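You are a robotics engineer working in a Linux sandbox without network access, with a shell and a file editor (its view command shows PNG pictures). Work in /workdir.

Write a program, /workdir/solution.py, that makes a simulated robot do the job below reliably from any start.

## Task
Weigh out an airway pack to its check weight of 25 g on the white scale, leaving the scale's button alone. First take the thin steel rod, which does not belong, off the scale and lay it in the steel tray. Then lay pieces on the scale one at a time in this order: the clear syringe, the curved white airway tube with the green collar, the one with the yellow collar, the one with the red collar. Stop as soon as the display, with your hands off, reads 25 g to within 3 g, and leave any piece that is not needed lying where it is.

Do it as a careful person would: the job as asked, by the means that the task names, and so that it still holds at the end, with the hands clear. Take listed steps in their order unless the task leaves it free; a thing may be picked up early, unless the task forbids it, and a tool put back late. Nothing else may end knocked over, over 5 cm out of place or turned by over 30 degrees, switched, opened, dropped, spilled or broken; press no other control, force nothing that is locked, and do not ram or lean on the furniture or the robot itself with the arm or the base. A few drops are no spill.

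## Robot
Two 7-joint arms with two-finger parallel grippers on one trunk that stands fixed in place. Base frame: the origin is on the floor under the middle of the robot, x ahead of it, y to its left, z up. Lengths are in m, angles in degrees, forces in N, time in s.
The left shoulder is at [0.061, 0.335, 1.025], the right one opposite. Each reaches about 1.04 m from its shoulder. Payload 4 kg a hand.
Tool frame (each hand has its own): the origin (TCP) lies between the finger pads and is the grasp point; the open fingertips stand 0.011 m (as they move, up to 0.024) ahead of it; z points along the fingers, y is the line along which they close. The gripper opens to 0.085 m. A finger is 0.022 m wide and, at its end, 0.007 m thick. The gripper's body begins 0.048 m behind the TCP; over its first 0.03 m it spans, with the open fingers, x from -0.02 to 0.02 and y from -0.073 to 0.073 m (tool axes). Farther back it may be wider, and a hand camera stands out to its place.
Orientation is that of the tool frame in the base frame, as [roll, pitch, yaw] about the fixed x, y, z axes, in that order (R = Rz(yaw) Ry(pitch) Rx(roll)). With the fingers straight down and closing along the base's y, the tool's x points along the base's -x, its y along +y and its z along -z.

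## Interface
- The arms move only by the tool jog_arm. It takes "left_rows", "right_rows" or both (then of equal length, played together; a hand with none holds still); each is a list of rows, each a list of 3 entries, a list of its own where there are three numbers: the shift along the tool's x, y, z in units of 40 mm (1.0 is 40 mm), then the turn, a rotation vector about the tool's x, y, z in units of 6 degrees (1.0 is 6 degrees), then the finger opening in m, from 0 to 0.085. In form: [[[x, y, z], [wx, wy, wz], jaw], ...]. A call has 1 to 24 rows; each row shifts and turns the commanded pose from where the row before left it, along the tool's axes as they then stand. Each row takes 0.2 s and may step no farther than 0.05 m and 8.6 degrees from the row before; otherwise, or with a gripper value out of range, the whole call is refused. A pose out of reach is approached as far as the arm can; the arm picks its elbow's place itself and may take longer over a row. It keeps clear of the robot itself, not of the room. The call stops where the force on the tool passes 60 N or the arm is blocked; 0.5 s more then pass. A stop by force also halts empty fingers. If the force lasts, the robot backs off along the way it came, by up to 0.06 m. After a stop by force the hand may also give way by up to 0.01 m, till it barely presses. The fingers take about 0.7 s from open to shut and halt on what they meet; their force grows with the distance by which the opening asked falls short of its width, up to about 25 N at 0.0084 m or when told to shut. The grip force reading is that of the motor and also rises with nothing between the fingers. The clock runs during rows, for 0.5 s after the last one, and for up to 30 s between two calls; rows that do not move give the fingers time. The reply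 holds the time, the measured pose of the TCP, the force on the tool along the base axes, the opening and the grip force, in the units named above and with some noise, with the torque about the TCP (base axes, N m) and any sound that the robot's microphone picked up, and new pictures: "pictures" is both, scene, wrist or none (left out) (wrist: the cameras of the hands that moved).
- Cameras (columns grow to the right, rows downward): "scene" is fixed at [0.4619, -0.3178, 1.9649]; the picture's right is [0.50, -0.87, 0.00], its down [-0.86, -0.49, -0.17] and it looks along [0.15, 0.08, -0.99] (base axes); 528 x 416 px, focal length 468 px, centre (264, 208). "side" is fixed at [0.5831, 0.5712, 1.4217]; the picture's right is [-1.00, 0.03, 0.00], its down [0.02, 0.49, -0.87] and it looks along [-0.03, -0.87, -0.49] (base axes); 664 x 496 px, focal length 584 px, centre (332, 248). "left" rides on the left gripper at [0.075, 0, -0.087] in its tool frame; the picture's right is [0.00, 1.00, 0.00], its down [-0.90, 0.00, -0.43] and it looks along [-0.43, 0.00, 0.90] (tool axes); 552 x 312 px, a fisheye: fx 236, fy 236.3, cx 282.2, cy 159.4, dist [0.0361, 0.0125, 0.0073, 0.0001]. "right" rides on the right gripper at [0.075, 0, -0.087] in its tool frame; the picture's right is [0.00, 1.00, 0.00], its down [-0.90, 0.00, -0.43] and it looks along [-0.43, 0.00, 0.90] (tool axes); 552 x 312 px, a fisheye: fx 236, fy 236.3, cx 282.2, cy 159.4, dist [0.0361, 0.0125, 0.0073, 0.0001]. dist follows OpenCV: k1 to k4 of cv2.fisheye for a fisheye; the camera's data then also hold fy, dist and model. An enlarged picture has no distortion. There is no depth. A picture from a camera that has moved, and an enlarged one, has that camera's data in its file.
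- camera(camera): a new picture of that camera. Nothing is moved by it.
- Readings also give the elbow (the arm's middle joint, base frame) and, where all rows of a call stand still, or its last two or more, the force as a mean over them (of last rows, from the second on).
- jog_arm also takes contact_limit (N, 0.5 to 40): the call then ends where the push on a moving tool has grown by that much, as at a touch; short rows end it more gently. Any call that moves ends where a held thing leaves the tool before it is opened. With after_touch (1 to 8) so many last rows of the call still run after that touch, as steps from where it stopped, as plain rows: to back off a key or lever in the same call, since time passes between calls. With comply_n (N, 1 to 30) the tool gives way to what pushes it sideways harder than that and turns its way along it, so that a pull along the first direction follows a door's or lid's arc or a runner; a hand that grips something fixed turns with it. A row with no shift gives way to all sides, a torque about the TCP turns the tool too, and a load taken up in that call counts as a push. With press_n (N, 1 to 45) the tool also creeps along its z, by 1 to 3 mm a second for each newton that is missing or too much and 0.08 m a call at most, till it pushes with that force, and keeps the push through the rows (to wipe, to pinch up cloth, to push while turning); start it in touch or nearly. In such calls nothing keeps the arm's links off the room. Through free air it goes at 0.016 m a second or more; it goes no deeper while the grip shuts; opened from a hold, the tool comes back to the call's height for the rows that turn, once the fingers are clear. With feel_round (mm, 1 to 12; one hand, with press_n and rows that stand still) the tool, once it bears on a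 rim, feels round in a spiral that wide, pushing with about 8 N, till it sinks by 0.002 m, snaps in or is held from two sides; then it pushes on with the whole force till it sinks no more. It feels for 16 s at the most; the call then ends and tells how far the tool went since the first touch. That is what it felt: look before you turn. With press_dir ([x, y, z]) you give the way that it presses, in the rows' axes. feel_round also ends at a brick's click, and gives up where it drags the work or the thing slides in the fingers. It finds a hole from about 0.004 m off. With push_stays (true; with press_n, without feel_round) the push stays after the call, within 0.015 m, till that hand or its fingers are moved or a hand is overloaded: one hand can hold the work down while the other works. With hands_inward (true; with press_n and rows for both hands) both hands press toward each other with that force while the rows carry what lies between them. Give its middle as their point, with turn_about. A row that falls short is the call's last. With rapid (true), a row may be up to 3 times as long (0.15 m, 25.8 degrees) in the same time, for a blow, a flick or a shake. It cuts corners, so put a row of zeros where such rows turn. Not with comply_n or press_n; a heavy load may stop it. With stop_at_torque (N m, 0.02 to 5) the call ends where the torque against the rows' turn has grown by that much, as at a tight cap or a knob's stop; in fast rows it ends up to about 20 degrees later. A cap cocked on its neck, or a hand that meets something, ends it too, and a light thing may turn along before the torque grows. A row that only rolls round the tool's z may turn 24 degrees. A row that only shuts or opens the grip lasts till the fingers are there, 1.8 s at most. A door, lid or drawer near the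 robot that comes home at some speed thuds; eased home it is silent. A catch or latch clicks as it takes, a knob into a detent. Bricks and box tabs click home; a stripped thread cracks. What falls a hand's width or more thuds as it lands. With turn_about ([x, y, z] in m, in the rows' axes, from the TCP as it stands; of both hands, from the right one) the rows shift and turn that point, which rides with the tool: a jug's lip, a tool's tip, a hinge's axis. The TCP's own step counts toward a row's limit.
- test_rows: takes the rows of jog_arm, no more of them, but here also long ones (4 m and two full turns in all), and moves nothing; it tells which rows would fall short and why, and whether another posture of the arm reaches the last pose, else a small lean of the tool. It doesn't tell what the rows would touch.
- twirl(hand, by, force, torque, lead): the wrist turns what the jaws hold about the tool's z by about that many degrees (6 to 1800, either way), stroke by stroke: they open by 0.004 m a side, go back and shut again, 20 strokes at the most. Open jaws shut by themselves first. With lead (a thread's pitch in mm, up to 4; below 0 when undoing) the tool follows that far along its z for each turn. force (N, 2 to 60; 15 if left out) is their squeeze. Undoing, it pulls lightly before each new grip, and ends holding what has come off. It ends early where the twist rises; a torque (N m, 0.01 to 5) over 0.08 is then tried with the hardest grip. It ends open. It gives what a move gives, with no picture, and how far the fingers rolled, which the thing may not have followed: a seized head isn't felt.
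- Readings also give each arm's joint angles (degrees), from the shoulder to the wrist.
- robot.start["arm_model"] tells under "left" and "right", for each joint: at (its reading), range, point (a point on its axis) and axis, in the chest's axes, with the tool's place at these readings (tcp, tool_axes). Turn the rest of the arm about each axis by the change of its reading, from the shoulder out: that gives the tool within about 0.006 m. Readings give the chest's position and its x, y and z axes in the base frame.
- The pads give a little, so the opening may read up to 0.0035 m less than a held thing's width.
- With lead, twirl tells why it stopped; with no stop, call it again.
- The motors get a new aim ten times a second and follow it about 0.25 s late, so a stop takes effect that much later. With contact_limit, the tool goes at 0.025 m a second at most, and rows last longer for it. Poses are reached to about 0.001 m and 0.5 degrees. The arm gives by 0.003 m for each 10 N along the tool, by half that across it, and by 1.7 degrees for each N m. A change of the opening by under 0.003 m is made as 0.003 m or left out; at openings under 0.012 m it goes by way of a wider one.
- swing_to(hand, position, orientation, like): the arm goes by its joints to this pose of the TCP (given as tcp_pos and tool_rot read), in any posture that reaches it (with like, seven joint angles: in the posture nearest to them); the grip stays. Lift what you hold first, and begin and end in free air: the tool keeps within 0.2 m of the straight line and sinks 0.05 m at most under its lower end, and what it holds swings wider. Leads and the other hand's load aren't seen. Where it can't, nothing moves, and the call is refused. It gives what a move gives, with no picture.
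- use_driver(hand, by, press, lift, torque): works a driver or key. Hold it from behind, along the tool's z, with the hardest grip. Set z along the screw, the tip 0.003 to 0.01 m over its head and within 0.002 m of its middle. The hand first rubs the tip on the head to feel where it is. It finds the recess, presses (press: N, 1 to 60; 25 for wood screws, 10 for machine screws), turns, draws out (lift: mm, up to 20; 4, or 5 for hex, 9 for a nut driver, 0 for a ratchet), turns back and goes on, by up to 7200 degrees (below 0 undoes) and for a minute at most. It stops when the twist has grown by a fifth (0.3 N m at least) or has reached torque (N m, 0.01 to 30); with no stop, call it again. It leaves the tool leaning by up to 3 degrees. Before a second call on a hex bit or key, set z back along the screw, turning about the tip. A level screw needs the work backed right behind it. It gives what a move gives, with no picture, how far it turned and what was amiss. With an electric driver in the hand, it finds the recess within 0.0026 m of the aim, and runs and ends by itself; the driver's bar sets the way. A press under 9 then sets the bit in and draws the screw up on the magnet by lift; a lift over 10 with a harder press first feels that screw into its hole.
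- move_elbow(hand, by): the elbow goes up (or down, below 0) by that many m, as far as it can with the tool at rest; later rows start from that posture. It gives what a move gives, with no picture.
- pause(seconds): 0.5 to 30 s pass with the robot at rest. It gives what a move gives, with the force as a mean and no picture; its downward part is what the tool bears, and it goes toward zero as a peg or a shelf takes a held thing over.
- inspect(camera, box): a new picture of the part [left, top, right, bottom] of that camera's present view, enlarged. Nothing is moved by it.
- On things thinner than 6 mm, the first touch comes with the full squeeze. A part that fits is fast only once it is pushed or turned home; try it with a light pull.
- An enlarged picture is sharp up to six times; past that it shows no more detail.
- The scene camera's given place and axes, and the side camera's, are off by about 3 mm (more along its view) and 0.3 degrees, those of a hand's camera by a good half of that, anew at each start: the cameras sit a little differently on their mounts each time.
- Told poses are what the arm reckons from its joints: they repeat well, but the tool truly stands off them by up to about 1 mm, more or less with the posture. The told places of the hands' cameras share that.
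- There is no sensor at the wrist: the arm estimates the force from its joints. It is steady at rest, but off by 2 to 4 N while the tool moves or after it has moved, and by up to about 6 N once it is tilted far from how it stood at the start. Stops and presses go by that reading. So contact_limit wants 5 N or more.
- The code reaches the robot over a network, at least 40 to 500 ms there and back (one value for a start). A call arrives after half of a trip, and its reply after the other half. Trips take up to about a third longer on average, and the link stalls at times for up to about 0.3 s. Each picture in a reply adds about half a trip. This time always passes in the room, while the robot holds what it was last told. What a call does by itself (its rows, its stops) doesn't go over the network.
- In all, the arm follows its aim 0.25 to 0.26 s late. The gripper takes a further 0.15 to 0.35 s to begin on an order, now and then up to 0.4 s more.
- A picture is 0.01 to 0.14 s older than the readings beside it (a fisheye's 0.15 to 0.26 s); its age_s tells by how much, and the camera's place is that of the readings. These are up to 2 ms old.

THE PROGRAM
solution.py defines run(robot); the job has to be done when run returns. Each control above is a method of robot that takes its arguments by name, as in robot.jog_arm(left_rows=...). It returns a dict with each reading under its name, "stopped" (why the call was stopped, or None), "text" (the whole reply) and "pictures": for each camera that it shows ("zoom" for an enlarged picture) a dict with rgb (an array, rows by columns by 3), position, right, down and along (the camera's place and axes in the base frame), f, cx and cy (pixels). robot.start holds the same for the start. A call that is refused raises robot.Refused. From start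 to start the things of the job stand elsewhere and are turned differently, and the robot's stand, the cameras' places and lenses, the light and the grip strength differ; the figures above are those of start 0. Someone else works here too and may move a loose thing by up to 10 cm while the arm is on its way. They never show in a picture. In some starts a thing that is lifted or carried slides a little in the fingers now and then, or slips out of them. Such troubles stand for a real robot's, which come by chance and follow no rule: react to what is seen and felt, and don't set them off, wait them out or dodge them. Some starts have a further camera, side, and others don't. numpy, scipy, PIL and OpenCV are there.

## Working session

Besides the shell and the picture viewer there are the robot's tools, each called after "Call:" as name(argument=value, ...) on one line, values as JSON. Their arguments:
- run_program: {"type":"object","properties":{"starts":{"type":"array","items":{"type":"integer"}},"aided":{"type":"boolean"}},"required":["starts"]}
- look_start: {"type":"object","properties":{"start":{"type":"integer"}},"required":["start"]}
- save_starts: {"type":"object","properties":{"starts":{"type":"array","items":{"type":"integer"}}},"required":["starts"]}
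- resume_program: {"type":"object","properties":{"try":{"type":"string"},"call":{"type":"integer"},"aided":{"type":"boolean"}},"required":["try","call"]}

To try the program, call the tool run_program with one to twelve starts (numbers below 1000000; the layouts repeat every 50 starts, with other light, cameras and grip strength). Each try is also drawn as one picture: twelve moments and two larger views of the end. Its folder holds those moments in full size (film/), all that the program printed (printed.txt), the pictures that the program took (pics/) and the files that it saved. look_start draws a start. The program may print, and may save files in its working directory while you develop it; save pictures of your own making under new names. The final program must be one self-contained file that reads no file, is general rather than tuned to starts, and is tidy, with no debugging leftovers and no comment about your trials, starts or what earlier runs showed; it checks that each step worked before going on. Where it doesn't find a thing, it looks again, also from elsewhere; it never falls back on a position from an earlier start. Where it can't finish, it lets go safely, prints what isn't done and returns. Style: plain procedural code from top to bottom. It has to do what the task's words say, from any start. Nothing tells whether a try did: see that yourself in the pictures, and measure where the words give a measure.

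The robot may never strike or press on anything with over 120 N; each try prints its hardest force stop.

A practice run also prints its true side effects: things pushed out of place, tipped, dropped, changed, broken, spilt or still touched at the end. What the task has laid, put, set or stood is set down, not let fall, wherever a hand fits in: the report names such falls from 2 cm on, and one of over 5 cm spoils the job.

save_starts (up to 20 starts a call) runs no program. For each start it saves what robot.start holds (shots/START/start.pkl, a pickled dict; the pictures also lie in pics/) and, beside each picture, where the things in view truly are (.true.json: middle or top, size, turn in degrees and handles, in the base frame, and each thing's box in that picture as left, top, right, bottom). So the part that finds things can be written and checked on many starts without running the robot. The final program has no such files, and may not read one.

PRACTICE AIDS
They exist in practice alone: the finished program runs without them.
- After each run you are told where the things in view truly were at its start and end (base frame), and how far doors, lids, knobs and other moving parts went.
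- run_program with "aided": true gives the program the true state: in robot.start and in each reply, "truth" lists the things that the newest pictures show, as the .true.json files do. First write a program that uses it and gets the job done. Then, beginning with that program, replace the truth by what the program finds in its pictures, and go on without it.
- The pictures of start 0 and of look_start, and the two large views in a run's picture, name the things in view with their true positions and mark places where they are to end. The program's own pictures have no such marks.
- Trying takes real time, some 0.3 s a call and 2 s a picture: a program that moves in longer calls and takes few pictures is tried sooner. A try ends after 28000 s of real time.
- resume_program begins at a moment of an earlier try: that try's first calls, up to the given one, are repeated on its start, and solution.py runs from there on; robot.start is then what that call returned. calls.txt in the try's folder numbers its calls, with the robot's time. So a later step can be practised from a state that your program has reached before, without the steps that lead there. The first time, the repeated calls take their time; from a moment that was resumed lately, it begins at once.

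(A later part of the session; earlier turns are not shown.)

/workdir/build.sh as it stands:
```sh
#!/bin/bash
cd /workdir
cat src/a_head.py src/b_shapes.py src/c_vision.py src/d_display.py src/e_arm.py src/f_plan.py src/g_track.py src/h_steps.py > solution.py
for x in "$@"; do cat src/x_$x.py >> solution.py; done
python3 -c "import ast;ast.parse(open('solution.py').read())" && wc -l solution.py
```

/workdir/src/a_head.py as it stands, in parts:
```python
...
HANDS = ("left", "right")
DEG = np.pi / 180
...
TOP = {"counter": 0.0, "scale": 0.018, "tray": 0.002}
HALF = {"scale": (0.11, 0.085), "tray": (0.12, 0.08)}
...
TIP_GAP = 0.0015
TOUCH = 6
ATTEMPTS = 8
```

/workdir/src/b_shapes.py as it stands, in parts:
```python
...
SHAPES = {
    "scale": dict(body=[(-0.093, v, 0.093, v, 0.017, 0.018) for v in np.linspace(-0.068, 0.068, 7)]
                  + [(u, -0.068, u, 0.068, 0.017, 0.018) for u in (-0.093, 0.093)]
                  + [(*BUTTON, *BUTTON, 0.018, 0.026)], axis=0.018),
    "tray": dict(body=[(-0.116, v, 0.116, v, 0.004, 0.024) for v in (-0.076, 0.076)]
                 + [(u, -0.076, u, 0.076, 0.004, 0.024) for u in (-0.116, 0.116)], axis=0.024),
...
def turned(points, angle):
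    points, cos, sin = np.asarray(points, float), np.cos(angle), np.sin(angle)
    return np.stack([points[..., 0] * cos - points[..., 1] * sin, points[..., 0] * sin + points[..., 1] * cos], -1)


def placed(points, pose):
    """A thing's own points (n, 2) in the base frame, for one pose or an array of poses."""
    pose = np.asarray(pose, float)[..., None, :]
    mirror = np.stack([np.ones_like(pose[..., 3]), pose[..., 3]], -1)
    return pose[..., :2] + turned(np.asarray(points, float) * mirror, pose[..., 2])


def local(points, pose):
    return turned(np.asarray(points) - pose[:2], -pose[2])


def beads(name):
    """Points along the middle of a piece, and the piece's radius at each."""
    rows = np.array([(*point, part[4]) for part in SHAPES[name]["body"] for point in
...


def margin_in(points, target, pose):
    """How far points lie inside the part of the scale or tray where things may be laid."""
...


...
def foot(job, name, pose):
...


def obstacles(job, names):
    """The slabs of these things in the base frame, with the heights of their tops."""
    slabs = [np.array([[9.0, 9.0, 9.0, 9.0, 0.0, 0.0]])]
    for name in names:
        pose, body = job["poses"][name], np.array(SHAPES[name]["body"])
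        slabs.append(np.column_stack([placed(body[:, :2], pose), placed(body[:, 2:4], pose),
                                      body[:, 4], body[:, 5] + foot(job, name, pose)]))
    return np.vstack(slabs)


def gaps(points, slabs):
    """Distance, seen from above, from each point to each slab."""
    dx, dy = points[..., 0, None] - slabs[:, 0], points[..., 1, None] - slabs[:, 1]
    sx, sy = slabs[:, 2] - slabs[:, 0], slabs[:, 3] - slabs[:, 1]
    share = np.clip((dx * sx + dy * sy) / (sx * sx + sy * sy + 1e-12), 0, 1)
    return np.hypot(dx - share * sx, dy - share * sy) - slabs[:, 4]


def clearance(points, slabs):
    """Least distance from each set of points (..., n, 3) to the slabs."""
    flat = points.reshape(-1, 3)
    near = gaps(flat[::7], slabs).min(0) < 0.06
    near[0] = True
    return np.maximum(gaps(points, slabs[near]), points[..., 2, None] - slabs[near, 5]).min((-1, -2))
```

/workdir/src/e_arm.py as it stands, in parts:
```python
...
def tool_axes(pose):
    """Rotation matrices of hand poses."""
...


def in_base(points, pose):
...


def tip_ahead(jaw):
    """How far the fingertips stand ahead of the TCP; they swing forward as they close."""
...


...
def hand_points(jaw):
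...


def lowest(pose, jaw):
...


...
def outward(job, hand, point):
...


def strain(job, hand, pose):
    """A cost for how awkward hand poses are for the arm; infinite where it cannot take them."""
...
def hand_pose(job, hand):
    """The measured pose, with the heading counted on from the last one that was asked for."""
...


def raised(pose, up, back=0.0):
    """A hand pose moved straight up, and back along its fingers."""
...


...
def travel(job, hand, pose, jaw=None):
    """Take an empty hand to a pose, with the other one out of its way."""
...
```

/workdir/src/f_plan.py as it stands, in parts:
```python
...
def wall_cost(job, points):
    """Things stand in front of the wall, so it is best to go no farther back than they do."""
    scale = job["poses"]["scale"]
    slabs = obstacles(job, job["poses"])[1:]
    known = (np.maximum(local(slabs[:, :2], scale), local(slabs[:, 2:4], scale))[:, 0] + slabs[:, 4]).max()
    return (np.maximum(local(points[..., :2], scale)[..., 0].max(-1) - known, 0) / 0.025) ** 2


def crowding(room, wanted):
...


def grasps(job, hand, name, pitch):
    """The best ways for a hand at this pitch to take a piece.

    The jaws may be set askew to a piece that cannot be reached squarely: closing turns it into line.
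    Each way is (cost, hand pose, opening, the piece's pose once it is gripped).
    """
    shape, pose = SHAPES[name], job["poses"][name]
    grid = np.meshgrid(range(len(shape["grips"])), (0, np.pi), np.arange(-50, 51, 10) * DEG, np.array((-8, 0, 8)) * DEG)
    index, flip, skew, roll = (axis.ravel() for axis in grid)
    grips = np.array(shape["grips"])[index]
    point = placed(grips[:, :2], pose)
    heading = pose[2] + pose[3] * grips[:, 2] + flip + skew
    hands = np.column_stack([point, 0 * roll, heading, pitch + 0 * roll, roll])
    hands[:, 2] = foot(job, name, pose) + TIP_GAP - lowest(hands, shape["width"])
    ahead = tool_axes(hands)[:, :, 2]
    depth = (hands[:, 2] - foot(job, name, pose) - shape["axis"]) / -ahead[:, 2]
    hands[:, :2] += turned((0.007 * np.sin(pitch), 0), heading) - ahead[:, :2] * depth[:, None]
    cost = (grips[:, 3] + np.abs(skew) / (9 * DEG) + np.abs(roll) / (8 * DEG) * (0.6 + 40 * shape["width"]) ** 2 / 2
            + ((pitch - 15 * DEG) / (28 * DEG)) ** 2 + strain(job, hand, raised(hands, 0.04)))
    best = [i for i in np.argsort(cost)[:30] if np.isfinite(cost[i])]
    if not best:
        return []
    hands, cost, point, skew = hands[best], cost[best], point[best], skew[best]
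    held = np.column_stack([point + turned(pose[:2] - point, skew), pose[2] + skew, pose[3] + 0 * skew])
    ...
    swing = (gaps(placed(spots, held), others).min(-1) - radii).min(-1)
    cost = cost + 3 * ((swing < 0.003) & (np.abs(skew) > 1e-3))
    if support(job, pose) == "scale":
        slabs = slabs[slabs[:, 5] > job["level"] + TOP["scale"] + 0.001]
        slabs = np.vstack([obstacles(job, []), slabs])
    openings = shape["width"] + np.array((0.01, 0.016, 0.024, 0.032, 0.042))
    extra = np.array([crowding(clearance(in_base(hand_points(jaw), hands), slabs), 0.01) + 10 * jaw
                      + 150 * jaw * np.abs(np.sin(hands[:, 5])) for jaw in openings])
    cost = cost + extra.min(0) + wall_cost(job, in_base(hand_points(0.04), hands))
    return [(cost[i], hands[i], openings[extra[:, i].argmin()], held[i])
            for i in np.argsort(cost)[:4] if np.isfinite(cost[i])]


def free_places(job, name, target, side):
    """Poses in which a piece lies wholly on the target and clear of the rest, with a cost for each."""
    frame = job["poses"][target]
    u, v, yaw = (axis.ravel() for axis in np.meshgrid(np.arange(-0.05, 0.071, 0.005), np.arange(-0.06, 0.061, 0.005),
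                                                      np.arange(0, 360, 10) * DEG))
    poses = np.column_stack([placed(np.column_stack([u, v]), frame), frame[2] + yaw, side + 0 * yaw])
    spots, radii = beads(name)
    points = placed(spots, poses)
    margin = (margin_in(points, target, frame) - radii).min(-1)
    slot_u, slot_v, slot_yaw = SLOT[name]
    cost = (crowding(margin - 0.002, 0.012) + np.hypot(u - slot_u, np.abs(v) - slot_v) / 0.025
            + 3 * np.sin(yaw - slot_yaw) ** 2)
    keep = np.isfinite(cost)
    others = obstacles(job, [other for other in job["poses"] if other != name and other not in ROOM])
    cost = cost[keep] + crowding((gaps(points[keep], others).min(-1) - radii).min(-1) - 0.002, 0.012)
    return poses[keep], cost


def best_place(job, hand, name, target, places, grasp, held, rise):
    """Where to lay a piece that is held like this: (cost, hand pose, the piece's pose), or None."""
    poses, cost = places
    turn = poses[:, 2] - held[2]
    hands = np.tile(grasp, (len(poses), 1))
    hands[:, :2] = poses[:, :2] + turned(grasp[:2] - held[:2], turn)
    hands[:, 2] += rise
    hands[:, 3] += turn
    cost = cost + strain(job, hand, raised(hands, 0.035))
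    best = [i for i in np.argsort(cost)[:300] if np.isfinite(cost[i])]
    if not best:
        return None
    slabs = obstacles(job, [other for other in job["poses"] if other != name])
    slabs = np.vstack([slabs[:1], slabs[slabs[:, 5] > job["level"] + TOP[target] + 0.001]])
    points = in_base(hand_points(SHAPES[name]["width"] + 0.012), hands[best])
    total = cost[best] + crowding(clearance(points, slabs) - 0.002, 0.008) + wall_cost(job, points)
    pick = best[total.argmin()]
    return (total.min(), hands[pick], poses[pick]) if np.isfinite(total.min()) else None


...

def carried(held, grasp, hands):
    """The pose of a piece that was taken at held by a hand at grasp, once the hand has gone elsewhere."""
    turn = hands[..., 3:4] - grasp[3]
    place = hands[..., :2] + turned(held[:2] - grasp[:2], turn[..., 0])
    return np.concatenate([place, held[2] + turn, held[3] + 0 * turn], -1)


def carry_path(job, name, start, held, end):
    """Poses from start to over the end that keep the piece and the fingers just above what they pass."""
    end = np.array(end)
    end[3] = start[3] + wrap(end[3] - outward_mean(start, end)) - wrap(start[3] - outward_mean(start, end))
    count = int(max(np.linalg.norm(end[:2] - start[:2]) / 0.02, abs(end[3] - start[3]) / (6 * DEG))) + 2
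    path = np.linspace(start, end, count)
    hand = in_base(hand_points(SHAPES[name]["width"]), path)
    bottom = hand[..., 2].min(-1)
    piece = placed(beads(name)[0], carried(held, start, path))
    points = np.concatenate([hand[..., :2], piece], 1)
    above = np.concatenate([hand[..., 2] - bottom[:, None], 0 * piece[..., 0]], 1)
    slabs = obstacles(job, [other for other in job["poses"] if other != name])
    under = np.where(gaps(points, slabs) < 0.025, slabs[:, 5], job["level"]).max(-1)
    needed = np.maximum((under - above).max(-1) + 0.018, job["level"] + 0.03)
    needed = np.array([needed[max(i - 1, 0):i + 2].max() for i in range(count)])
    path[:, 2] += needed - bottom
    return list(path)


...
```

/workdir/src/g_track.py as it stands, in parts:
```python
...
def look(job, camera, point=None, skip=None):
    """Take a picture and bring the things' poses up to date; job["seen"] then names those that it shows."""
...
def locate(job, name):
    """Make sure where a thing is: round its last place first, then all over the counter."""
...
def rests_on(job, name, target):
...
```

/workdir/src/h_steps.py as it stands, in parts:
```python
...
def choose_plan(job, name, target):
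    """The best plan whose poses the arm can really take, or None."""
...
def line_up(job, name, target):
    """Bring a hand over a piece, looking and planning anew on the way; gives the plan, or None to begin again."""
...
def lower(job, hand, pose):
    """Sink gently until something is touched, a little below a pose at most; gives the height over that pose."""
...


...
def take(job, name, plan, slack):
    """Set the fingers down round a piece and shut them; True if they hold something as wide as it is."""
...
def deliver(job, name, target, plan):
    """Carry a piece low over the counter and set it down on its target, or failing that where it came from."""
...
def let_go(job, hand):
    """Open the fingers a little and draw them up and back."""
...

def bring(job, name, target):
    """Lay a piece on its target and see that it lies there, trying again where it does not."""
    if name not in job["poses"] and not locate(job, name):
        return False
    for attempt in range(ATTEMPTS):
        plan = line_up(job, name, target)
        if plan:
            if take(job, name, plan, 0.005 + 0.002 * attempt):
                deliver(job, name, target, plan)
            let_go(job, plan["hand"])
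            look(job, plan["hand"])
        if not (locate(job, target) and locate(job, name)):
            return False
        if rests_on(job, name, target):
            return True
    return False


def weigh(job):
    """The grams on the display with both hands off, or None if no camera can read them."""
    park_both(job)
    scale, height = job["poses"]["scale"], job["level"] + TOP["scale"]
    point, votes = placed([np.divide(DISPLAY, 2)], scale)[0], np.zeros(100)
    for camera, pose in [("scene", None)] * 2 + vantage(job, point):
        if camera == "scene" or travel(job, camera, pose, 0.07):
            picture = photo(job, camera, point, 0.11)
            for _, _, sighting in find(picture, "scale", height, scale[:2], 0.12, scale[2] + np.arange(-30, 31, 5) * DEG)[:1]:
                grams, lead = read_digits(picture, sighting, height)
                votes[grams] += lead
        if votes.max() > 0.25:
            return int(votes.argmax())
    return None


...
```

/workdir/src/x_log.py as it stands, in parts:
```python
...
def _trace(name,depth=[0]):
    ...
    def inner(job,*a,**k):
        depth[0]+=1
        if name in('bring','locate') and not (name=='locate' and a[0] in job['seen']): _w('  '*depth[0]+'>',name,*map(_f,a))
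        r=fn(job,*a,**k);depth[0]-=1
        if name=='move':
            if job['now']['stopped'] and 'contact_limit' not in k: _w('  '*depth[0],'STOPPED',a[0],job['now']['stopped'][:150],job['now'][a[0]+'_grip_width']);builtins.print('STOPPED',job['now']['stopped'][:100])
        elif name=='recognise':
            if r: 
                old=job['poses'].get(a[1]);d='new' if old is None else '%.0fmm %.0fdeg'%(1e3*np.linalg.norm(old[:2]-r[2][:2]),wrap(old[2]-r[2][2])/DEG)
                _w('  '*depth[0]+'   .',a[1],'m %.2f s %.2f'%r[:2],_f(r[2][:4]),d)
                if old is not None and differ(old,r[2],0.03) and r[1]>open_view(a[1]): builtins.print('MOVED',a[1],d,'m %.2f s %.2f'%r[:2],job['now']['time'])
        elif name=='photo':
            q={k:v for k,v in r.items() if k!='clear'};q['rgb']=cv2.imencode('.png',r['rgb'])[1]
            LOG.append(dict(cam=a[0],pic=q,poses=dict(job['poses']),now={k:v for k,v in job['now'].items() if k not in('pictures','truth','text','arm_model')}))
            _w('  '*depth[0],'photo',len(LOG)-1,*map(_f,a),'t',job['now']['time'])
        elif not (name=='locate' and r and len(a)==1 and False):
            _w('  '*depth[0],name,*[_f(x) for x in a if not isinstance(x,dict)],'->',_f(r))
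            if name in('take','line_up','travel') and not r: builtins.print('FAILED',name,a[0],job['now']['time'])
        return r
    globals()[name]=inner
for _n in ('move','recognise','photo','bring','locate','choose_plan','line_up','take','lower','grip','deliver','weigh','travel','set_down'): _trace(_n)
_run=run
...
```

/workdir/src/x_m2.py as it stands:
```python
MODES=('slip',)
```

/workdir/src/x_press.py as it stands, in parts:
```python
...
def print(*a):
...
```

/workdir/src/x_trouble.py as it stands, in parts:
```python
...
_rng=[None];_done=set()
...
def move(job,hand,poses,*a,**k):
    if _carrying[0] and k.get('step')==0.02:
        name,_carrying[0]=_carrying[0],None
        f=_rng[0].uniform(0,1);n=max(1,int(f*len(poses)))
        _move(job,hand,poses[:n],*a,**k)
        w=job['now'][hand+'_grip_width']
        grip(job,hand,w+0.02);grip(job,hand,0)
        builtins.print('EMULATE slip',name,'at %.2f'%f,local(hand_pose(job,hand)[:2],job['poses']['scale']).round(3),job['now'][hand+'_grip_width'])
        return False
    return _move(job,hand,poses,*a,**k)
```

View /workdir/v/o.png

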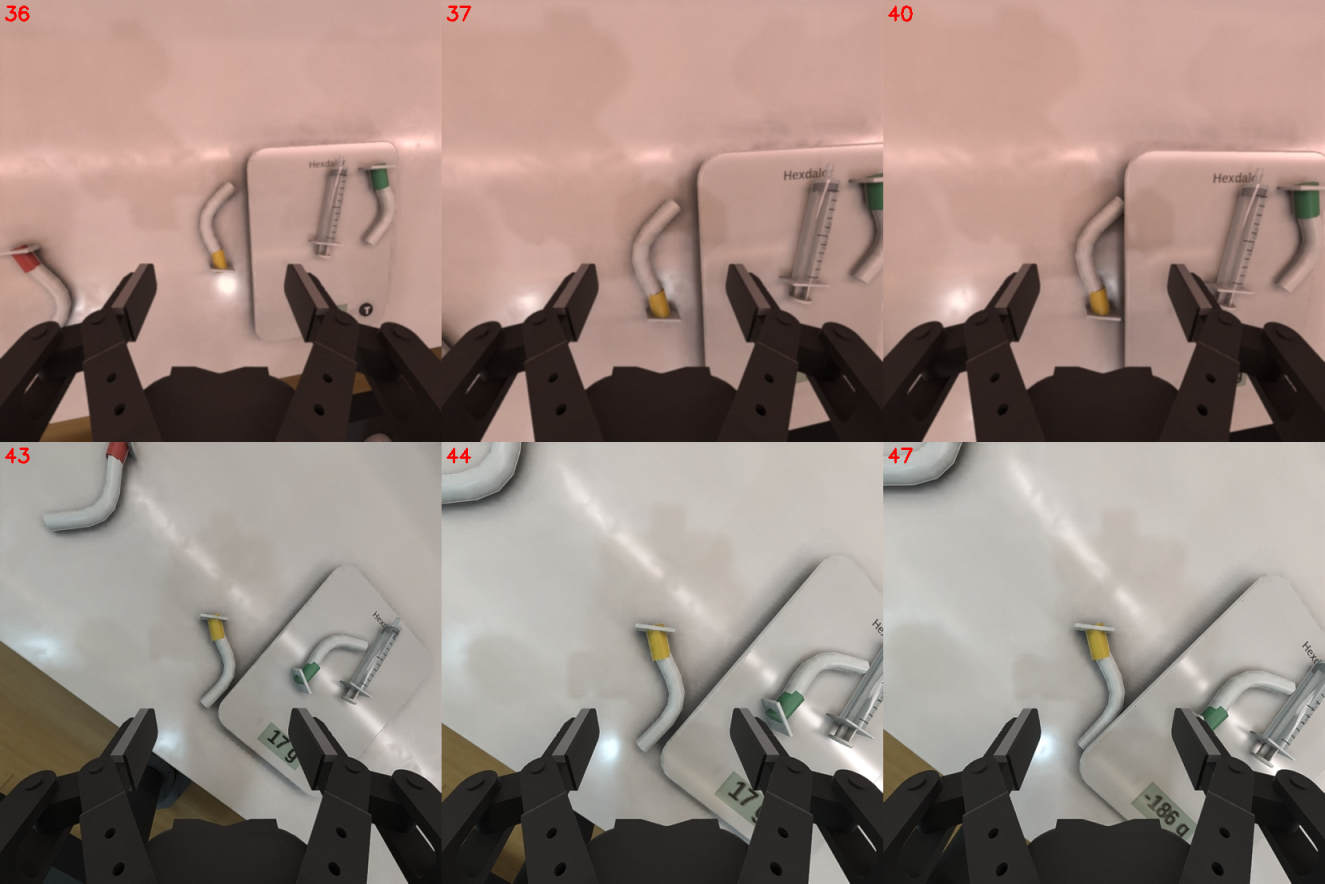

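```bash
cd /workdir && python3 - <<'E'
p='/workdir/src/b_shapes.py';s=open(p).read()
s=s.replace('slabs = [np.array([[9.0, 9.0, 9.0, 9.0, 0.0, 0.0]])]','slabs = [np.array([[9.0, 9.0, 9.0, 9.0, 0.0, 9.0]])]')
s=s.replace('"""The slabs of these things in the base frame, with the heights of their tops."""','"""The slabs of these things in the base frame, with the heights of their tops, after one that is far away."""')
s=s.replace('''def gaps(points''','''def neighbours(job, name, floor):
    """The slabs of all other things that stand higher than the floor on which a piece lies."""
    slabs = obstacles(job, [other for other in job["poses"] if other != name])
    return slabs[slabs[:, 5] > floor + 0.001]


def gaps(points''')
s=s.replace('''def clearance(points''','''def room_round(name, poses, slabs):
    """Least distance, seen from above, from a piece in each of these poses to the slabs."""
    spots, radii = beads(name)
    return (gaps(placed(spots, poses), slabs).min(-1) - radii).min(-1)


def clearance(points''')
open(p,'w').write(s)

p='/workdir/src/f_plan.py';s=open(p).read()
a=s.index('    slabs = obstacles(job, job["poses"])\n    others =');b=s.index('    cost = cost + extra.min(0)')
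s=s[:a]+'''    own, others = obstacles(job, [name]), neighbours(job, name, floor)
    cost = cost + 3 * ((room_round(name, held, others) < 0.003) & (np.abs(skew) > 1e-3))
    openings = shape["width"] + np.array((0.01, 0.016, 0.024, 0.032, 0.042))
    points = [in_base(hand_points(jaw), hands) for jaw in openings]
    closing = np.minimum.accumulate([clearance(each, others) for each in points])
    room = np.minimum(closing, [clearance(each, own) for each in points])
    extra = crowding(room, 0.01) + np.outer(openings, 10 + 150 * np.abs(np.sin(hands[:, 5])))
'''+s[b:]
s=s.replace('''    shape, pose = SHAPES[name], job["poses"][name]
    grid =''','''    shape, pose = SHAPES[name], job["poses"][name]
    floor = foot(job, name, pose)
    grid =''')
s=s.replace('hands[:, 2] = foot(job, name, pose) + TIP_GAP','hands[:, 2] = floor + TIP_GAP').replace('(hands[:, 2] - foot(job, name, pose) - shape["axis"])','(hands[:, 2] - floor - shape["axis"])')
s=s.replace('''    points = placed(spots, poses)
    margin = (margin_in(points, target, frame) - radii).min(-1)''','''    margin = (margin_in(placed(spots, poses), target, frame) - radii).min(-1)''')
s=s.replace('''    cost = cost[keep] + crowding((gaps(points[keep], others).min(-1) - radii).min(-1) - 0.002, 0.012)
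    return poses[keep], cost''','''    return poses[keep], cost[keep] + crowding(room_round(name, poses[keep], others) - 0.002, 0.012)''')
s=s.replace('''    slabs = obstacles(job, [other for other in job["poses"] if other != name])
    slabs = np.vstack([slabs[:1], slabs[slabs[:, 5] > job["level"] + TOP[target] + 0.001]])
''','''    slabs = neighbours(job, name, job["level"] + TOP[target])
''')
s=s.replace('''    slabs = obstacles(job, [other for other in job["poses"] if other != name])
    under =''','''    slabs = neighbours(job, name, job["level"])
    under =''')
s=s.replace('needed = np.maximum((under - above).max(-1) + 0.018, job["level"] + 0.03)','needed = np.maximum((under - above).max(-1) + 0.013, job["level"] + 0.025)')
s=s.replace('''def carried(held''','''def best_slide(job, name):
    """How to draw a piece to where it lies freer and nearer: (hand, pose of its shut fingers, shift), or None."""
    pose, scale = job["poses"][name], job["poses"]["scale"]
    floor = foot(job, name, pose)
    others = neighbours(job, name, floor)
    shifts = np.pad(turned((0.035, 0), np.arange(0, 360, 15) * DEG), ((0, 0), (0, 2)))
    now, midway, then = (room_round(name, pose + share * shifts, others) for share in (0, 0.4, 1))
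    depth = local(pose[:2] + shifts[:, :2], scale)[:, 0]
    cost = (np.linalg.norm(pose[:2] + shifts[:, :2], axis=1) / 0.03 - np.minimum(then, 0.03) / 0.005
            + 10 * (midway < np.minimum(now, 0.003) - 0.001) + np.maximum(np.abs(depth) - HALF["scale"][0], 0) / 0.004)
    shift = shifts[cost.argmin(), :2]
    grid = np.meshgrid(np.arange(0, 51, 10) * DEG, np.arange(-60, 61, 15) * DEG, (0, 0.1, 0.2))
    pitch, turn, aside = (axis.ravel() for axis in grid)
    point = placed([SHAPES[name]["grips"][0][:2]], pose) + np.outer(aside, shift)
    options = []
    for hand in HANDS:
        poses = np.column_stack([point, 0 * pitch, outward(job, hand, point) + turn, pitch, 0 * pitch])
        poses[:, :2] -= turned(np.outer(tip_ahead(0) * np.sin(pitch) - 0.011 * np.cos(pitch) * (pitch > 0), (1, 0)),
                               poses[:, 3])
        poses[:, 2] = floor + 2 * SHAPES[name]["axis"] - lowest(poses, 0)
        cost = (strain(job, hand, raised(poses, 0.04)) + (pitch / (25 * DEG)) ** 2 + 10 * aside
                + crowding(clearance(in_base(hand_points(0), poses), others), 0.005))
        options.append((cost.min(), hand, poses[cost.argmin()], shift))
    best = min(options, key=lambda option: option[0])
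    return best[1:] if np.isfinite(best[0]) else None


def carried(held''')
open(p,'w').write(s)

p='/workdir/src/h_steps.py';s=open(p).read()
a=s.index('def bring(');b=s.index('def weigh(')
s=s[:a]+'''def slide(job, name):
    """Rest the fingertips on a piece that cannot be taken where it lies, and draw it a little way."""
    plan = best_slide(job, name)
    if plan and travel(job, plan[0], raised(plan[1], 0.025), 0.002):
        hand, pose, shift = plan
        lower(job, hand, pose)
        here = hand_pose(job, hand)
        down = tool_axes(here).T @ (0, 0, -1)
        move(job, hand, [here + (*shift, 0, 0, 0, 0)], step=0.004, press_n=TOUCH, press_dir=down.tolist())
        job["poses"][name] = job["poses"][name] + (*shift, 0, 0)
        let_go(job, hand)
        look(job, hand)


def bring(job, name, target):
    """Lay a piece on its target and see that it lies there, trying again where it does not."""
    if name not in job["poses"] and not locate(job, name):
        return False
    misses = 0
    for _ in range(ATTEMPTS):
        plan = line_up(job, name, target)
        if plan:
            if take(job, name, plan, 0.005 + 0.002 * misses):
                deliver(job, name, target, plan)
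            else:
                misses += 1
            let_go(job, plan["hand"])
            look(job, plan["hand"])
        if not (locate(job, target) and locate(job, name)):
            return False
        if rests_on(job, name, target):
            return True
        if (plan and misses in (3, 5)) or not choose_plan(job, name, target):
            slide(job, name)
    return False


'''+s[b:]
open(p,'w').write(s)

p='/workdir/src/x_trouble.py';s=open(p).read()
s=s.replace('''n=max(1,int(f*len(poses)))
''','''n=max(1,int(f*len(poses)))
        if 'edge' in MODES:
            base='tray' if name=='rod' and f>.5 else 'scale'
            P=np.vstack([np.linspace(a_,b_,5)[:-1] for a_,b_ in zip(poses,poses[1:])])
            d=(np.abs(local(P[:,:2],job['poses'][base]))-HALF[base]).max(-1)
            i=np.abs(d-_rng[0].uniform(-0.005,0.03)).argmin()
            poses=list(poses[:i//4+1])+[P[i]];n=len(poses)
''')
open(p,'w').write(s)
p='/workdir/src/x_log.py';s=open(p).read()
s=s.replace("'travel','set_down')","'travel','set_down','slide','best_slide')").replace("            if name in('take'","            if name=='slide': builtins.print('SLIDE',a[0],job['now']['time'])\n            if name in('take'")
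open(p,'w').write(s)
E
echo "MODES=('slip','edge')" > src/x_m4.py
export OMP_NUM_THREADS=1; python3 t_plan.py > plan_new.txt; grep -c NONE plan_new.txt; grep NONE plan_new.txt; grep -E "c(9|1[0-9])\.[0-9] " plan_new.txt | cut -c1-200; ./build.sh log trouble m4
```

```text
1
25 rod r c3.0 p30 r0 k0 j33 | syr r c3.4 p40 r0 k0 j40 | gre r c3.2 p15 r0 k0 j59 | yel r c6.5 p50 r0 k-10 j62 | red NONE 3.3s
18 rod r c3.1 p25 r0 k0 j33 | syr r c12.5 p50 r0 k-40 j58 | gre r c3.2 p25 r0 k0 j59 | yel r c4.2 p30 r0 k0 j62 | red l c5.4 p35 r0 k0 j65 5.4s
21 rod l c6.8 p50 r0 k0 j33 | syr l c7.6 p20 r8 k0 j40 | gre l c4.1 p30 r0 k0 j59 | yel l c4.2 p30 r0 k0 j62 | red l c9.4 p15 r0 k0 j65 7.5s
28 rod r c2.3 p15 r0 k0 j33 | syr l c3.3 p40 r0 k0 j40 | gre r c3.4 p20 r0 k0 j59 | yel r c3.7 p15 r0 k0 j62 | red r c10.0 p50 r0 k0 j65 7.4s
1181 solution.py
```

Call:
run_program(starts=[60,61,63,64,65,66])

```text
start 60: the program ran to its end; ended at 389 s after 199 calls; force stops 0; side effects: none; picture: runs/016_start60/film.png
truly, at the start (base frame, m): skin retractor middle [0.698, -0.065, 0.907], turned 180.0 degrees; steel instrument tray middle [0.739, -0.386, 0.897], turned 95.0 degrees; medium syringe middle [0.834, 0.128, 0.893], turned 177.0 degrees; swab scale middle [0.68, -0.065, 0.894], turned -90.0 degrees; green oral airway middle [0.575, -0.304, 0.892], turned -172.0 degrees; yellow oral airway middle [0.637, 0.121, 0.892], turned 76.0 degrees; swab scale tare button middle [0.594, -0.12, 0.904], slid to -0.0 (shut 0.0, open 0.002); red oral airway middle [0.661, 0.237, 0.892], turned 180.0 degrees
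truly, at the end (base frame, m): skin retractor middle [0.741, -0.388, 0.893], turned 105.0 degrees; steel instrument tray middle [0.739, -0.386, 0.897], turned 95.0 degrees; medium syringe middle [0.726, -0.065, 0.911], turned 170.0 degrees; swab scale middle [0.68, -0.065, 0.894], turned -90.0 degrees; green oral airway middle [0.718, -0.119, 0.91], turned -169.0 degrees; yellow oral airway middle [0.725, -0.01, 0.91], turned -10.0 degrees; red oral airway middle [0.661, 0.237, 0.892], turned 180.0 degrees; swab scale tare button middle [0.594, -0.12, 0.904], slid to -0.0 (shut 0.0, open 0.002)
truly, parts that move: swab scale tare button slides from 0 (shut) to 2 (open) mm: -0 at the start, -0 to -0 on the way, -0 at the end
EMULATE slip rod at 0.34 [ 0.04  -0.088] 0.0
SLIDE rod 103.4
EMULATE slip syringe at 0.14 [0.103 0.108] 0.0
With the syringe piece the display reads 9 g.
EMULATE slip green at 0.09 [ 0.001 -0.089] 0.0
MOVED green 32mm 4deg m 0.94 s 1.00 243.1
With the green piece the display reads 17 g.
EMULATE slip yellow at 0.97 [0.026 0.087] 0.0
SLIDE yellow 345.5
With the yellow piece the display reads 25 g.
Done: the rod is in the tray and the pack is at its check weight.

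start 61: the program ran to its end; ended at 310 s after 153 calls; force stops 0; side effects: none; picture: runs/016_start61/film.png
truly, at the start (base frame, m): skin retractor middle [0.698, 0.078, 0.907], turned 180.0 degrees; steel instrument tray middle [0.84, -0.268, 0.897], turned 142.0 degrees; medium syringe middle [0.727, 0.268, 0.893], turned -103.0 degrees; swab scale middle [0.68, 0.078, 0.894], turned -90.0 degrees; green oral airway middle [0.534, -0.145, 0.892], turned -120.0 degrees; yellow oral airway middle [0.606, 0.242, 0.892], turned -105.0 degrees; swab scale tare button middle [0.594, 0.023, 0.904], slid to -0.0 (shut 0.0, open 0.002); red oral airway middle [0.661, 0.38, 0.892], turned 180.0 degrees
truly, at the end (base frame, m): skin retractor middle [0.842, -0.271, 0.893], turned 152.0 degrees; steel instrument tray middle [0.84, -0.268, 0.897], turned 142.0 degrees; medium syringe middle [0.721, 0.191, 0.897], turned 177.0 degrees; swab scale middle [0.68, 0.078, 0.894], turned -90.0 degrees; green oral airway middle [0.534, -0.145, 0.892], turned -120.0 degrees; yellow oral airway middle [0.606, 0.242, 0.892], turned -105.0 degrees; red oral airway middle [0.661, 0.38, 0.892], turned 180.0 degrees; swab scale tare button middle [0.594, 0.023, 0.904], slid to -0.0 (shut 0.0, open 0.002)
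truly, parts that move: swab scale tare button slides from 0 (shut) to 2 (open) mm: -0 at the start, -0 to -0 on the way, -0 at the end
EMULATE slip rod at 0.45 [ 0.058 -0.082] 0.0
MOVED rod 40mm -9deg m 0.85 s 1.00 94.9
EMULATE slip syringe at 0.86 [0.044 0.092] 0.0
MOVED syringe 19mm 43deg m 0.68 s 1.00 188.3
FAILED line_up syringe 199.7
FAILED line_up syringe 216.3
FAILED line_up syringe 232.9
FAILED line_up syringe 249.3
FAILED line_up syringe 265.4
FAILED line_up syringe 281.7
FAILED line_up syringe 297.8
Not done: the syringe piece is not on the scale, and the check weight is not reached.

start 63: the program ran to its end; ended at 359 s after 195 calls; force stops 0; side effects: none; picture: runs/016_start63/film.png
truly, at the start (base frame, m): skin retractor middle [0.698, 0.005, 0.907], turned 180.0 degrees; steel instrument tray middle [0.671, -0.467, 0.897], turned 4.0 degrees; medium syringe middle [0.715, 0.19, 0.893], turned 57.0 degrees; swab scale middle [0.68, 0.005, 0.894], turned -90.0 degrees; green oral airway middle [0.525, -0.017, 0.892], turned 107.0 degrees; yellow oral airway middle [0.552, 0.151, 0.892], turned 153.0 degrees; swab scale tare button middle [0.594, -0.05, 0.904], slid to -0.0 (shut 0.0, open 0.002); red oral airway middle [0.661, 0.307, 0.892], turned 180.0 degrees
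truly, at the end (base frame, m): skin retractor middle [0.666, -0.473, 0.893], turned -176.0 degrees; steel instrument tray middle [0.671, -0.467, 0.897], turned 4.0 degrees; medium syringe middle [0.721, 0.003, 0.911], turned 0.0 degrees; swab scale middle [0.68, 0.005, 0.894], turned -90.0 degrees; green oral airway middle [0.721, -0.051, 0.91], turned 180.0 degrees; yellow oral airway middle [0.723, 0.058, 0.91], turned 171.0 degrees; red oral airway middle [0.661, 0.307, 0.892], turned 180.0 degrees; swab scale tare button middle [0.594, -0.05, 0.904], slid to -0.0 (shut 0.0, open 0.002)
truly, parts that move: swab scale tare button slides from 0 (shut) to 2 (open) mm: -0 at the start, -0 to -0 on the way, -0 at the end; second counter door turns from 0 (shut) to 95 (open) degrees: 0 at the start, 0 to 0 on the way, 0 at the end
EMULATE slip rod at 0.72 [ 0.006 -0.368] 0.0
SLIDE rod 105.5
EMULATE slip syringe at 0.30 [0.035 0.087] 0.0
MOVED syringe 41mm 41deg m 0.82 s 1.00 168.8
With the syringe piece the display reads 9 g.
EMULATE slip green at 0.69 [-0.119 -0.018] 0.0
With the green piece the display reads 17 g.
EMULATE slip yellow at 0.54 [-0.074  0.114] 0.0
With the yellow piece the display reads 25 g.
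Done: the rod is in the tray and the pack is at its check weight.

start 64: the program ran to its end; ended at 412 s after 206 calls; force stops 0; side effects: none; picture: runs/016_start64/film.png
truly, at the start (base frame, m): skin retractor middle [0.698, -0.06, 0.907], turned 180.0 degrees; steel instrument tray middle [0.788, -0.445, 0.897], turned 56.0 degrees; medium syringe middle [0.826, 0.188, 0.893], turned -179.0 degrees; swab scale middle [0.68, -0.06, 0.894], turned -90.0 degrees; green oral airway middle [0.526, -0.216, 0.892], turned 134.0 degrees; yellow oral airway middle [0.604, 0.157, 0.892], turned 146.0 degrees; swab scale tare button middle [0.594, -0.115, 0.904], slid to -0.0 (shut 0.0, open 0.002); red oral airway middle [0.661, 0.242, 0.892], turned 180.0 degrees
truly, at the end (base frame, m): skin retractor middle [0.792, -0.444, 0.894], turned -134.0 degrees; steel instrument tray middle [0.788, -0.445, 0.897], turned 56.0 degrees; medium syringe middle [0.728, -0.057, 0.911], turned 169.0 degrees; swab scale middle [0.68, -0.06, 0.894], turned -90.0 degrees; green oral airway middle [0.724, -0.12, 0.91], turned -170.0 degrees; yellow oral airway middle [0.668, -0.001, 0.91], turned 168.0 degrees; red oral airway middle [0.661, 0.242, 0.892], turned 180.0 degrees; swab scale tare button middle [0.594, -0.115, 0.904], slid to -0.0 (shut 0.0, open 0.002)
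truly, parts that move: swab scale tare button slides from 0 (shut) to 2 (open) mm: -0 at the start, -0 to -0 on the way, -0 at the end
EMULATE slip rod at 0.05 [ 0.052 -0.099] 0.0
FAILED line_up rod 85.6
SLIDE rod 112.9
EMULATE slip syringe at 0.95 [0.078 0.096] 0.0
MOVED syringe 58mm -6deg m 0.80 s 1.00 193.6
With the syringe piece the display reads 9 g.
EMULATE slip green at 0.25 [-0.028 -0.084] 0.0
MOVED green 55mm -19deg m 0.90 s 0.97 269.7
With the green piece the display reads 17 g.
EMULATE slip yellow at 0.25 [0.004 0.103] 0.0
SLIDE yellow 364.4
With the yellow piece the display reads 25 g.
Done: the rod is in the tray and the pack is at its check weight.

start 65: the program ran to its end; ended at 441 s after 204 calls; force stops 0; side effects: none; picture: runs/016_start65/film.png
truly, at the start (base frame, m): skin retractor middle [0.698, -0.187, 0.907], turned 180.0 degrees; steel instrument tray middle [0.718, -0.411, 0.897], turned 156.0 degrees; medium syringe middle [0.825, -0.012, 0.893], turned 65.0 degrees; swab scale middle [0.68, -0.187, 0.894], turned -90.0 degrees; green oral airway middle [0.52, -0.299, 0.892], turned -97.0 degrees; yellow oral airway middle [0.599, -0.035, 0.892], turned 180.0 degrees; red oral airway middle [0.661, 0.115, 0.892], turned 180.0 degrees; swab scale tare button middle [0.594, -0.242, 0.904], slid to -0.0 (shut 0.0, open 0.002)
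truly, at the end (base frame, m): skin retractor middle [0.72, -0.412, 0.893], turned 157.0 degrees; steel instrument tray middle [0.718, -0.411, 0.897], turned 156.0 degrees; medium syringe middle [0.719, -0.188, 0.911], turned -1.0 degrees; swab scale middle [0.68, -0.187, 0.894], turned -90.0 degrees; green oral airway middle [0.725, -0.234, 0.91], turned -180.0 degrees; yellow oral airway middle [0.725, -0.128, 0.91], turned 169.0 degrees; swab scale tare button middle [0.594, -0.242, 0.904], slid to -0.0 (shut 0.0, open 0.002); red oral airway middle [0.661, 0.115, 0.892], turned 180.0 degrees
truly, parts that move: swab scale tare button slides from 0 (shut) to 2 (open) mm: -0 at the start, -0 to -0 on the way, -0 at the end
EMULATE slip rod at 0.91 [ 0.04  -0.119] 0.0
SLIDE rod 110.2
FAILED line_up rod 110.2
SLIDE rod 138.2
EMULATE slip syringe at 0.34 [0.105 0.112] 0.0
With the syringe piece the display reads 9 g.
EMULATE slip green at 0.08 [-0.086 -0.097] 0.0
With the green piece the display reads 17 g.
EMULATE slip yellow at 0.46 [-0.025  0.104] 0.0
With the yellow piece the display reads 25 g.
Done: the rod is in the tray and the pack is at its check weight.

start 66: the program ran to its end; ended at 361 s after 178 calls; force stops 0; side effects: green oral airway was let fall 4 cm into its place; picture: runs/016_start66/film.png
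truly, at the start (base frame, m): skin retractor middle [0.764, -0.1, 0.907], turned 180.0 degrees; steel instrument tray middle [0.81, -0.458, 0.897], turned 52.0 degrees; medium syringe middle [0.901, 0.058, 0.893], turned -169.0 degrees; swab scale middle [0.746, -0.1, 0.894], turned -90.0 degrees; green oral airway middle [0.594, -0.257, 0.892], turned 110.0 degrees; yellow oral airway middle [0.665, 0.051, 0.892], turned -157.0 degrees; swab scale tare button middle [0.66, -0.155, 0.904], slid to -0.0 (shut 0.0, open 0.002); red oral airway middle [0.727, 0.202, 0.892], turned 180.0 degrees
truly, at the end (base frame, m): skin retractor middle [0.81, -0.459, 0.894], turned -147.0 degrees; steel instrument tray middle [0.81, -0.458, 0.897], turned 52.0 degrees; medium syringe middle [0.789, -0.104, 0.911], turned 169.0 degrees; swab scale middle [0.746, -0.1, 0.894], turned -90.0 degrees; green oral airway middle [0.69, -0.214, 0.892], turned 165.0 degrees; yellow oral airway middle [0.665, 0.051, 0.892], turned -157.0 degrees; swab scale tare button middle [0.66, -0.155, 0.904], slid to -0.0 (shut 0.0, open 0.002); red oral airway middle [0.727, 0.202, 0.892], turned 180.0 degrees
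truly, parts that move: swab scale tare button slides from 0 (shut) to 2 (open) mm: -0 at the start, -0 to -0 on the way, -0 at the end
EMULATE slip rod at 0.60 [ 0.04  -0.238] 0.0
MOVED rod 47mm -15deg m 0.73 s 0.98 82.6
EMULATE slip syringe at 0.26 [0.096 0.093] 0.0
MOVED syringe 41mm 14deg m 0.82 s 1.00 156.7
With the syringe piece the display reads 9 g.
EMULATE slip green at 0.15 [-0.051 -0.096] 0.0
MOVED green 33mm -1deg m 0.91 s 1.00 247.4
SLIDE green 247.4
FAILED line_up green 247.4
MOVED green 36mm 4deg m 0.92 s 1.00 267.5
SLIDE green 267.5
FAILED line_up green 267.5
SLIDE green 288.1
FAILED line_up green 288.1
MOVED green 33mm 1deg m 0.91 s 1.00 307.8
SLIDE green 307.8
FAILED line_up green 307.8
FAILED line_up green 326.9
FAILED line_up green 337.8
FAILED line_up green 348.8
Not done: the green piece is not on the scale, and the check weight is not reached.
```

```bash
cd /workdir && cut -c1-170 runs/016_start61/full.txt | sed -n '/> bring syringe/,$p' | grep -v "\. \(red\|green\|yellow\|rod\|tray\)" | sed -n '14,48p'; echo; cut -c1-190 runs/016_start66/full.txt | sed -n '/> bring green/,$p' | grep -v "\. \(red\|yellow\|syringe\|rod\|tray\)" | sed -n '14,36p;78,100p'
```

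```text
     grip left 0 -> 0.0165
   take syringe 0.0050 -> True
     grip left 0.0365 -> 0.0363
     grip left 0 -> 0.0000
   deliver syringe scale -> None
   grip left 0.0140 -> 0.0141
   photo 25 left None t 182.9
     . scale m 1.08 s 0.34 [0.68, 0.076, -0.006, 1.0] 2mm 0deg
   locate scale -> True
    > locate syringe
     travel left [0.65, 0.169, 1.015, 0.02, 0.349, 0.0] 0.0700 -> True
     photo 26 left None t 188.3
       . scale m 1.02 s 0.53 [0.68, 0.075, 0.0, 1.0] 2mm -0deg
       . syringe m 0.68 s 1.00 [0.721, 0.189, 3.061, 1.0] 19mm 43deg
   locate syringe -> True
   choose_plan syringe scale -> left cost 3.4 [0.702 0.19  0.913] [355.  20.   0.] jaw 0.026 to [0.706 0.075 0.931] [360.  20.   0.]
     choose_plan syringe scale -> left cost 3.4 [0.702 0.19  0.913] [355.  20.   0.] jaw 0.026 to [0.706 0.075 0.931] [360.  20.   0.]
     travel left [0.682, 0.192, 1.0, 6.203, 0.349, 0.0] 0.0260 -> True
     photo 27 left None t 194.4
       . scale m 0.92 s 0.59 [0.679, 0.075, 0.0, 1.0] 1mm 0deg
       . syringe m 0.78 s 1.00 [0.721, 0.188, 3.103, 1.0] 1mm -2deg
     choose_plan syringe scale -> left cost 3.6 [0.702 0.189 0.913] [358.  20.   0.] jaw 0.026 to [0.705 0.075 0.931] [360.  20.   0.]
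     travel left [0.702, 0.189, 0.938, 6.244, 0.349, 0.0] 0.0260 -> True
     photo 28 left None t 199.7
   line_up syringe scale -> None
    > locate scale
     travel left [0.604, 0.085, 1.015, -0.136, 0.349, 0.0] 0.0700 -> True
     photo 29 left None t 205.3
       . scale m 1.04 s 0.85 [0.68, 0.076, 0.0, 1.0] 1mm 0deg
       . syringe m 0.84 s 1.00 [0.724, 0.19, 3.008, 1.0] 3mm 5deg
   locate scale -> True
   locate syringe -> True
   choose_plan syringe scale -> left cost 3.2 [0.705 0.192 0.913] [352.  20.   0.] jaw 0.026 to [0.706 0.076 0.931] [360.  20.   0.]
     choose_plan syringe scale -> left cost 3.2 [0.705 0.192 0.913] [352.  20.   0.] jaw 0.026 to [0.706 0.076 0.931] [360.  20.   0.]
     travel left [0.684, 0.195, 1.0, 6.15, 0.349, 0.0] 0.0260 -> True

     grip right 0 -> 0.0344
   take green 0.0050 -> True
     grip right 0.0544 -> 0.0548
     grip right 0 -> 0.0000
   deliver green scale -> None
   grip right 0.0140 -> 0.0140
   photo 26 right None t 230.5
     . scale m 0.98 s 0.68 [0.745, -0.101, 0.0, 1.0] 1mm 0deg
     . green m 1.06 s 1.00 [0.697, -0.215, 2.858, 1.0] 15mm -14deg
   locate scale -> True
   locate green -> True
   choose_plan green scale -> None
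     best_slide green -> ('right', array([ 0.69287209, -0.21434826,  0.92348937,  0.18618398,  0.        ,
        0.        ]), array([-0.02474874, -0.02474874]))
     travel right [0.693, -0.214, 0.948, 0.186, 0.0, 0.0] 0.0020 -> True
     lower right [0.693, -0.214, 0.923, 0.186, 0.0, 0.0] -> 0.0009
     photo 27 right None t 247.4
       . scale m 0.88 s 0.66 [0.746, -0.102, -0.011, 1.0] 1mm 1deg
       . green m 0.91 s 1.00 [0.695, -0.215, 2.88, 1.0] 33mm -1deg
   slide green -> None
     choose_plan green scale -> None
   line_up green scale -> None
    > locate scale
   locate green -> True
   choose_plan green scale -> None
     best_slide green -> ('right', array([ 0.68790277, -0.21483067,  0.92348937,  0.18687783,  0.        ,
        0.        ]), array([-0.02474874, -0.02474874]))
     travel right [0.688, -0.215, 0.948, 0.187, 0.0, 0.0] 0.0020 -> True
     lower right [0.688, -0.215, 0.923, 0.187, 0.0, 0.0] -> 0.0010
     photo 33 right None t 307.8
       . scale m 0.88 s 0.65 [0.746, -0.102, -0.011, 1.0] 2mm 1deg
       . green m 0.91 s 1.00 [0.688, -0.215, 2.846, 1.0] 33mm 1deg
   slide green -> None
     choose_plan green scale -> None
   line_up green scale -> None
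    > locate scale
     travel right [0.67, -0.107, 1.015, 0.063, 0.349, 0.0] 0.0700 -> True
     photo 34 right None t 313.6
       . scale m 1.02 s 0.90 [0.745, -0.101, 0.0, 1.0] 2mm -1deg
       . green m 1.06 s 0.82 [0.691, -0.217, 2.869, 1.0] 3mm -1deg
   locate scale -> True
   locate green -> True
   choose_plan green scale -> left cost 21.9 [ 0.68  -0.211  0.915] [301.  25.   8.] jaw 0.067 to [ 0.718 -0.048  0.933] [357.  25.   8.]
     choose_plan green scale -> left cost 21.9 [ 0.68  -0.211  0.915] [301.  25.   8.] jaw 0.067 to [ 0.718 -0.048  0.933] [357.  25.   8.]
     travel left [0.66, -0.194, 0.999, 5.26, 0.436, 0.14] 0.0672 -> True
     photo 35 left None t 326.9
```

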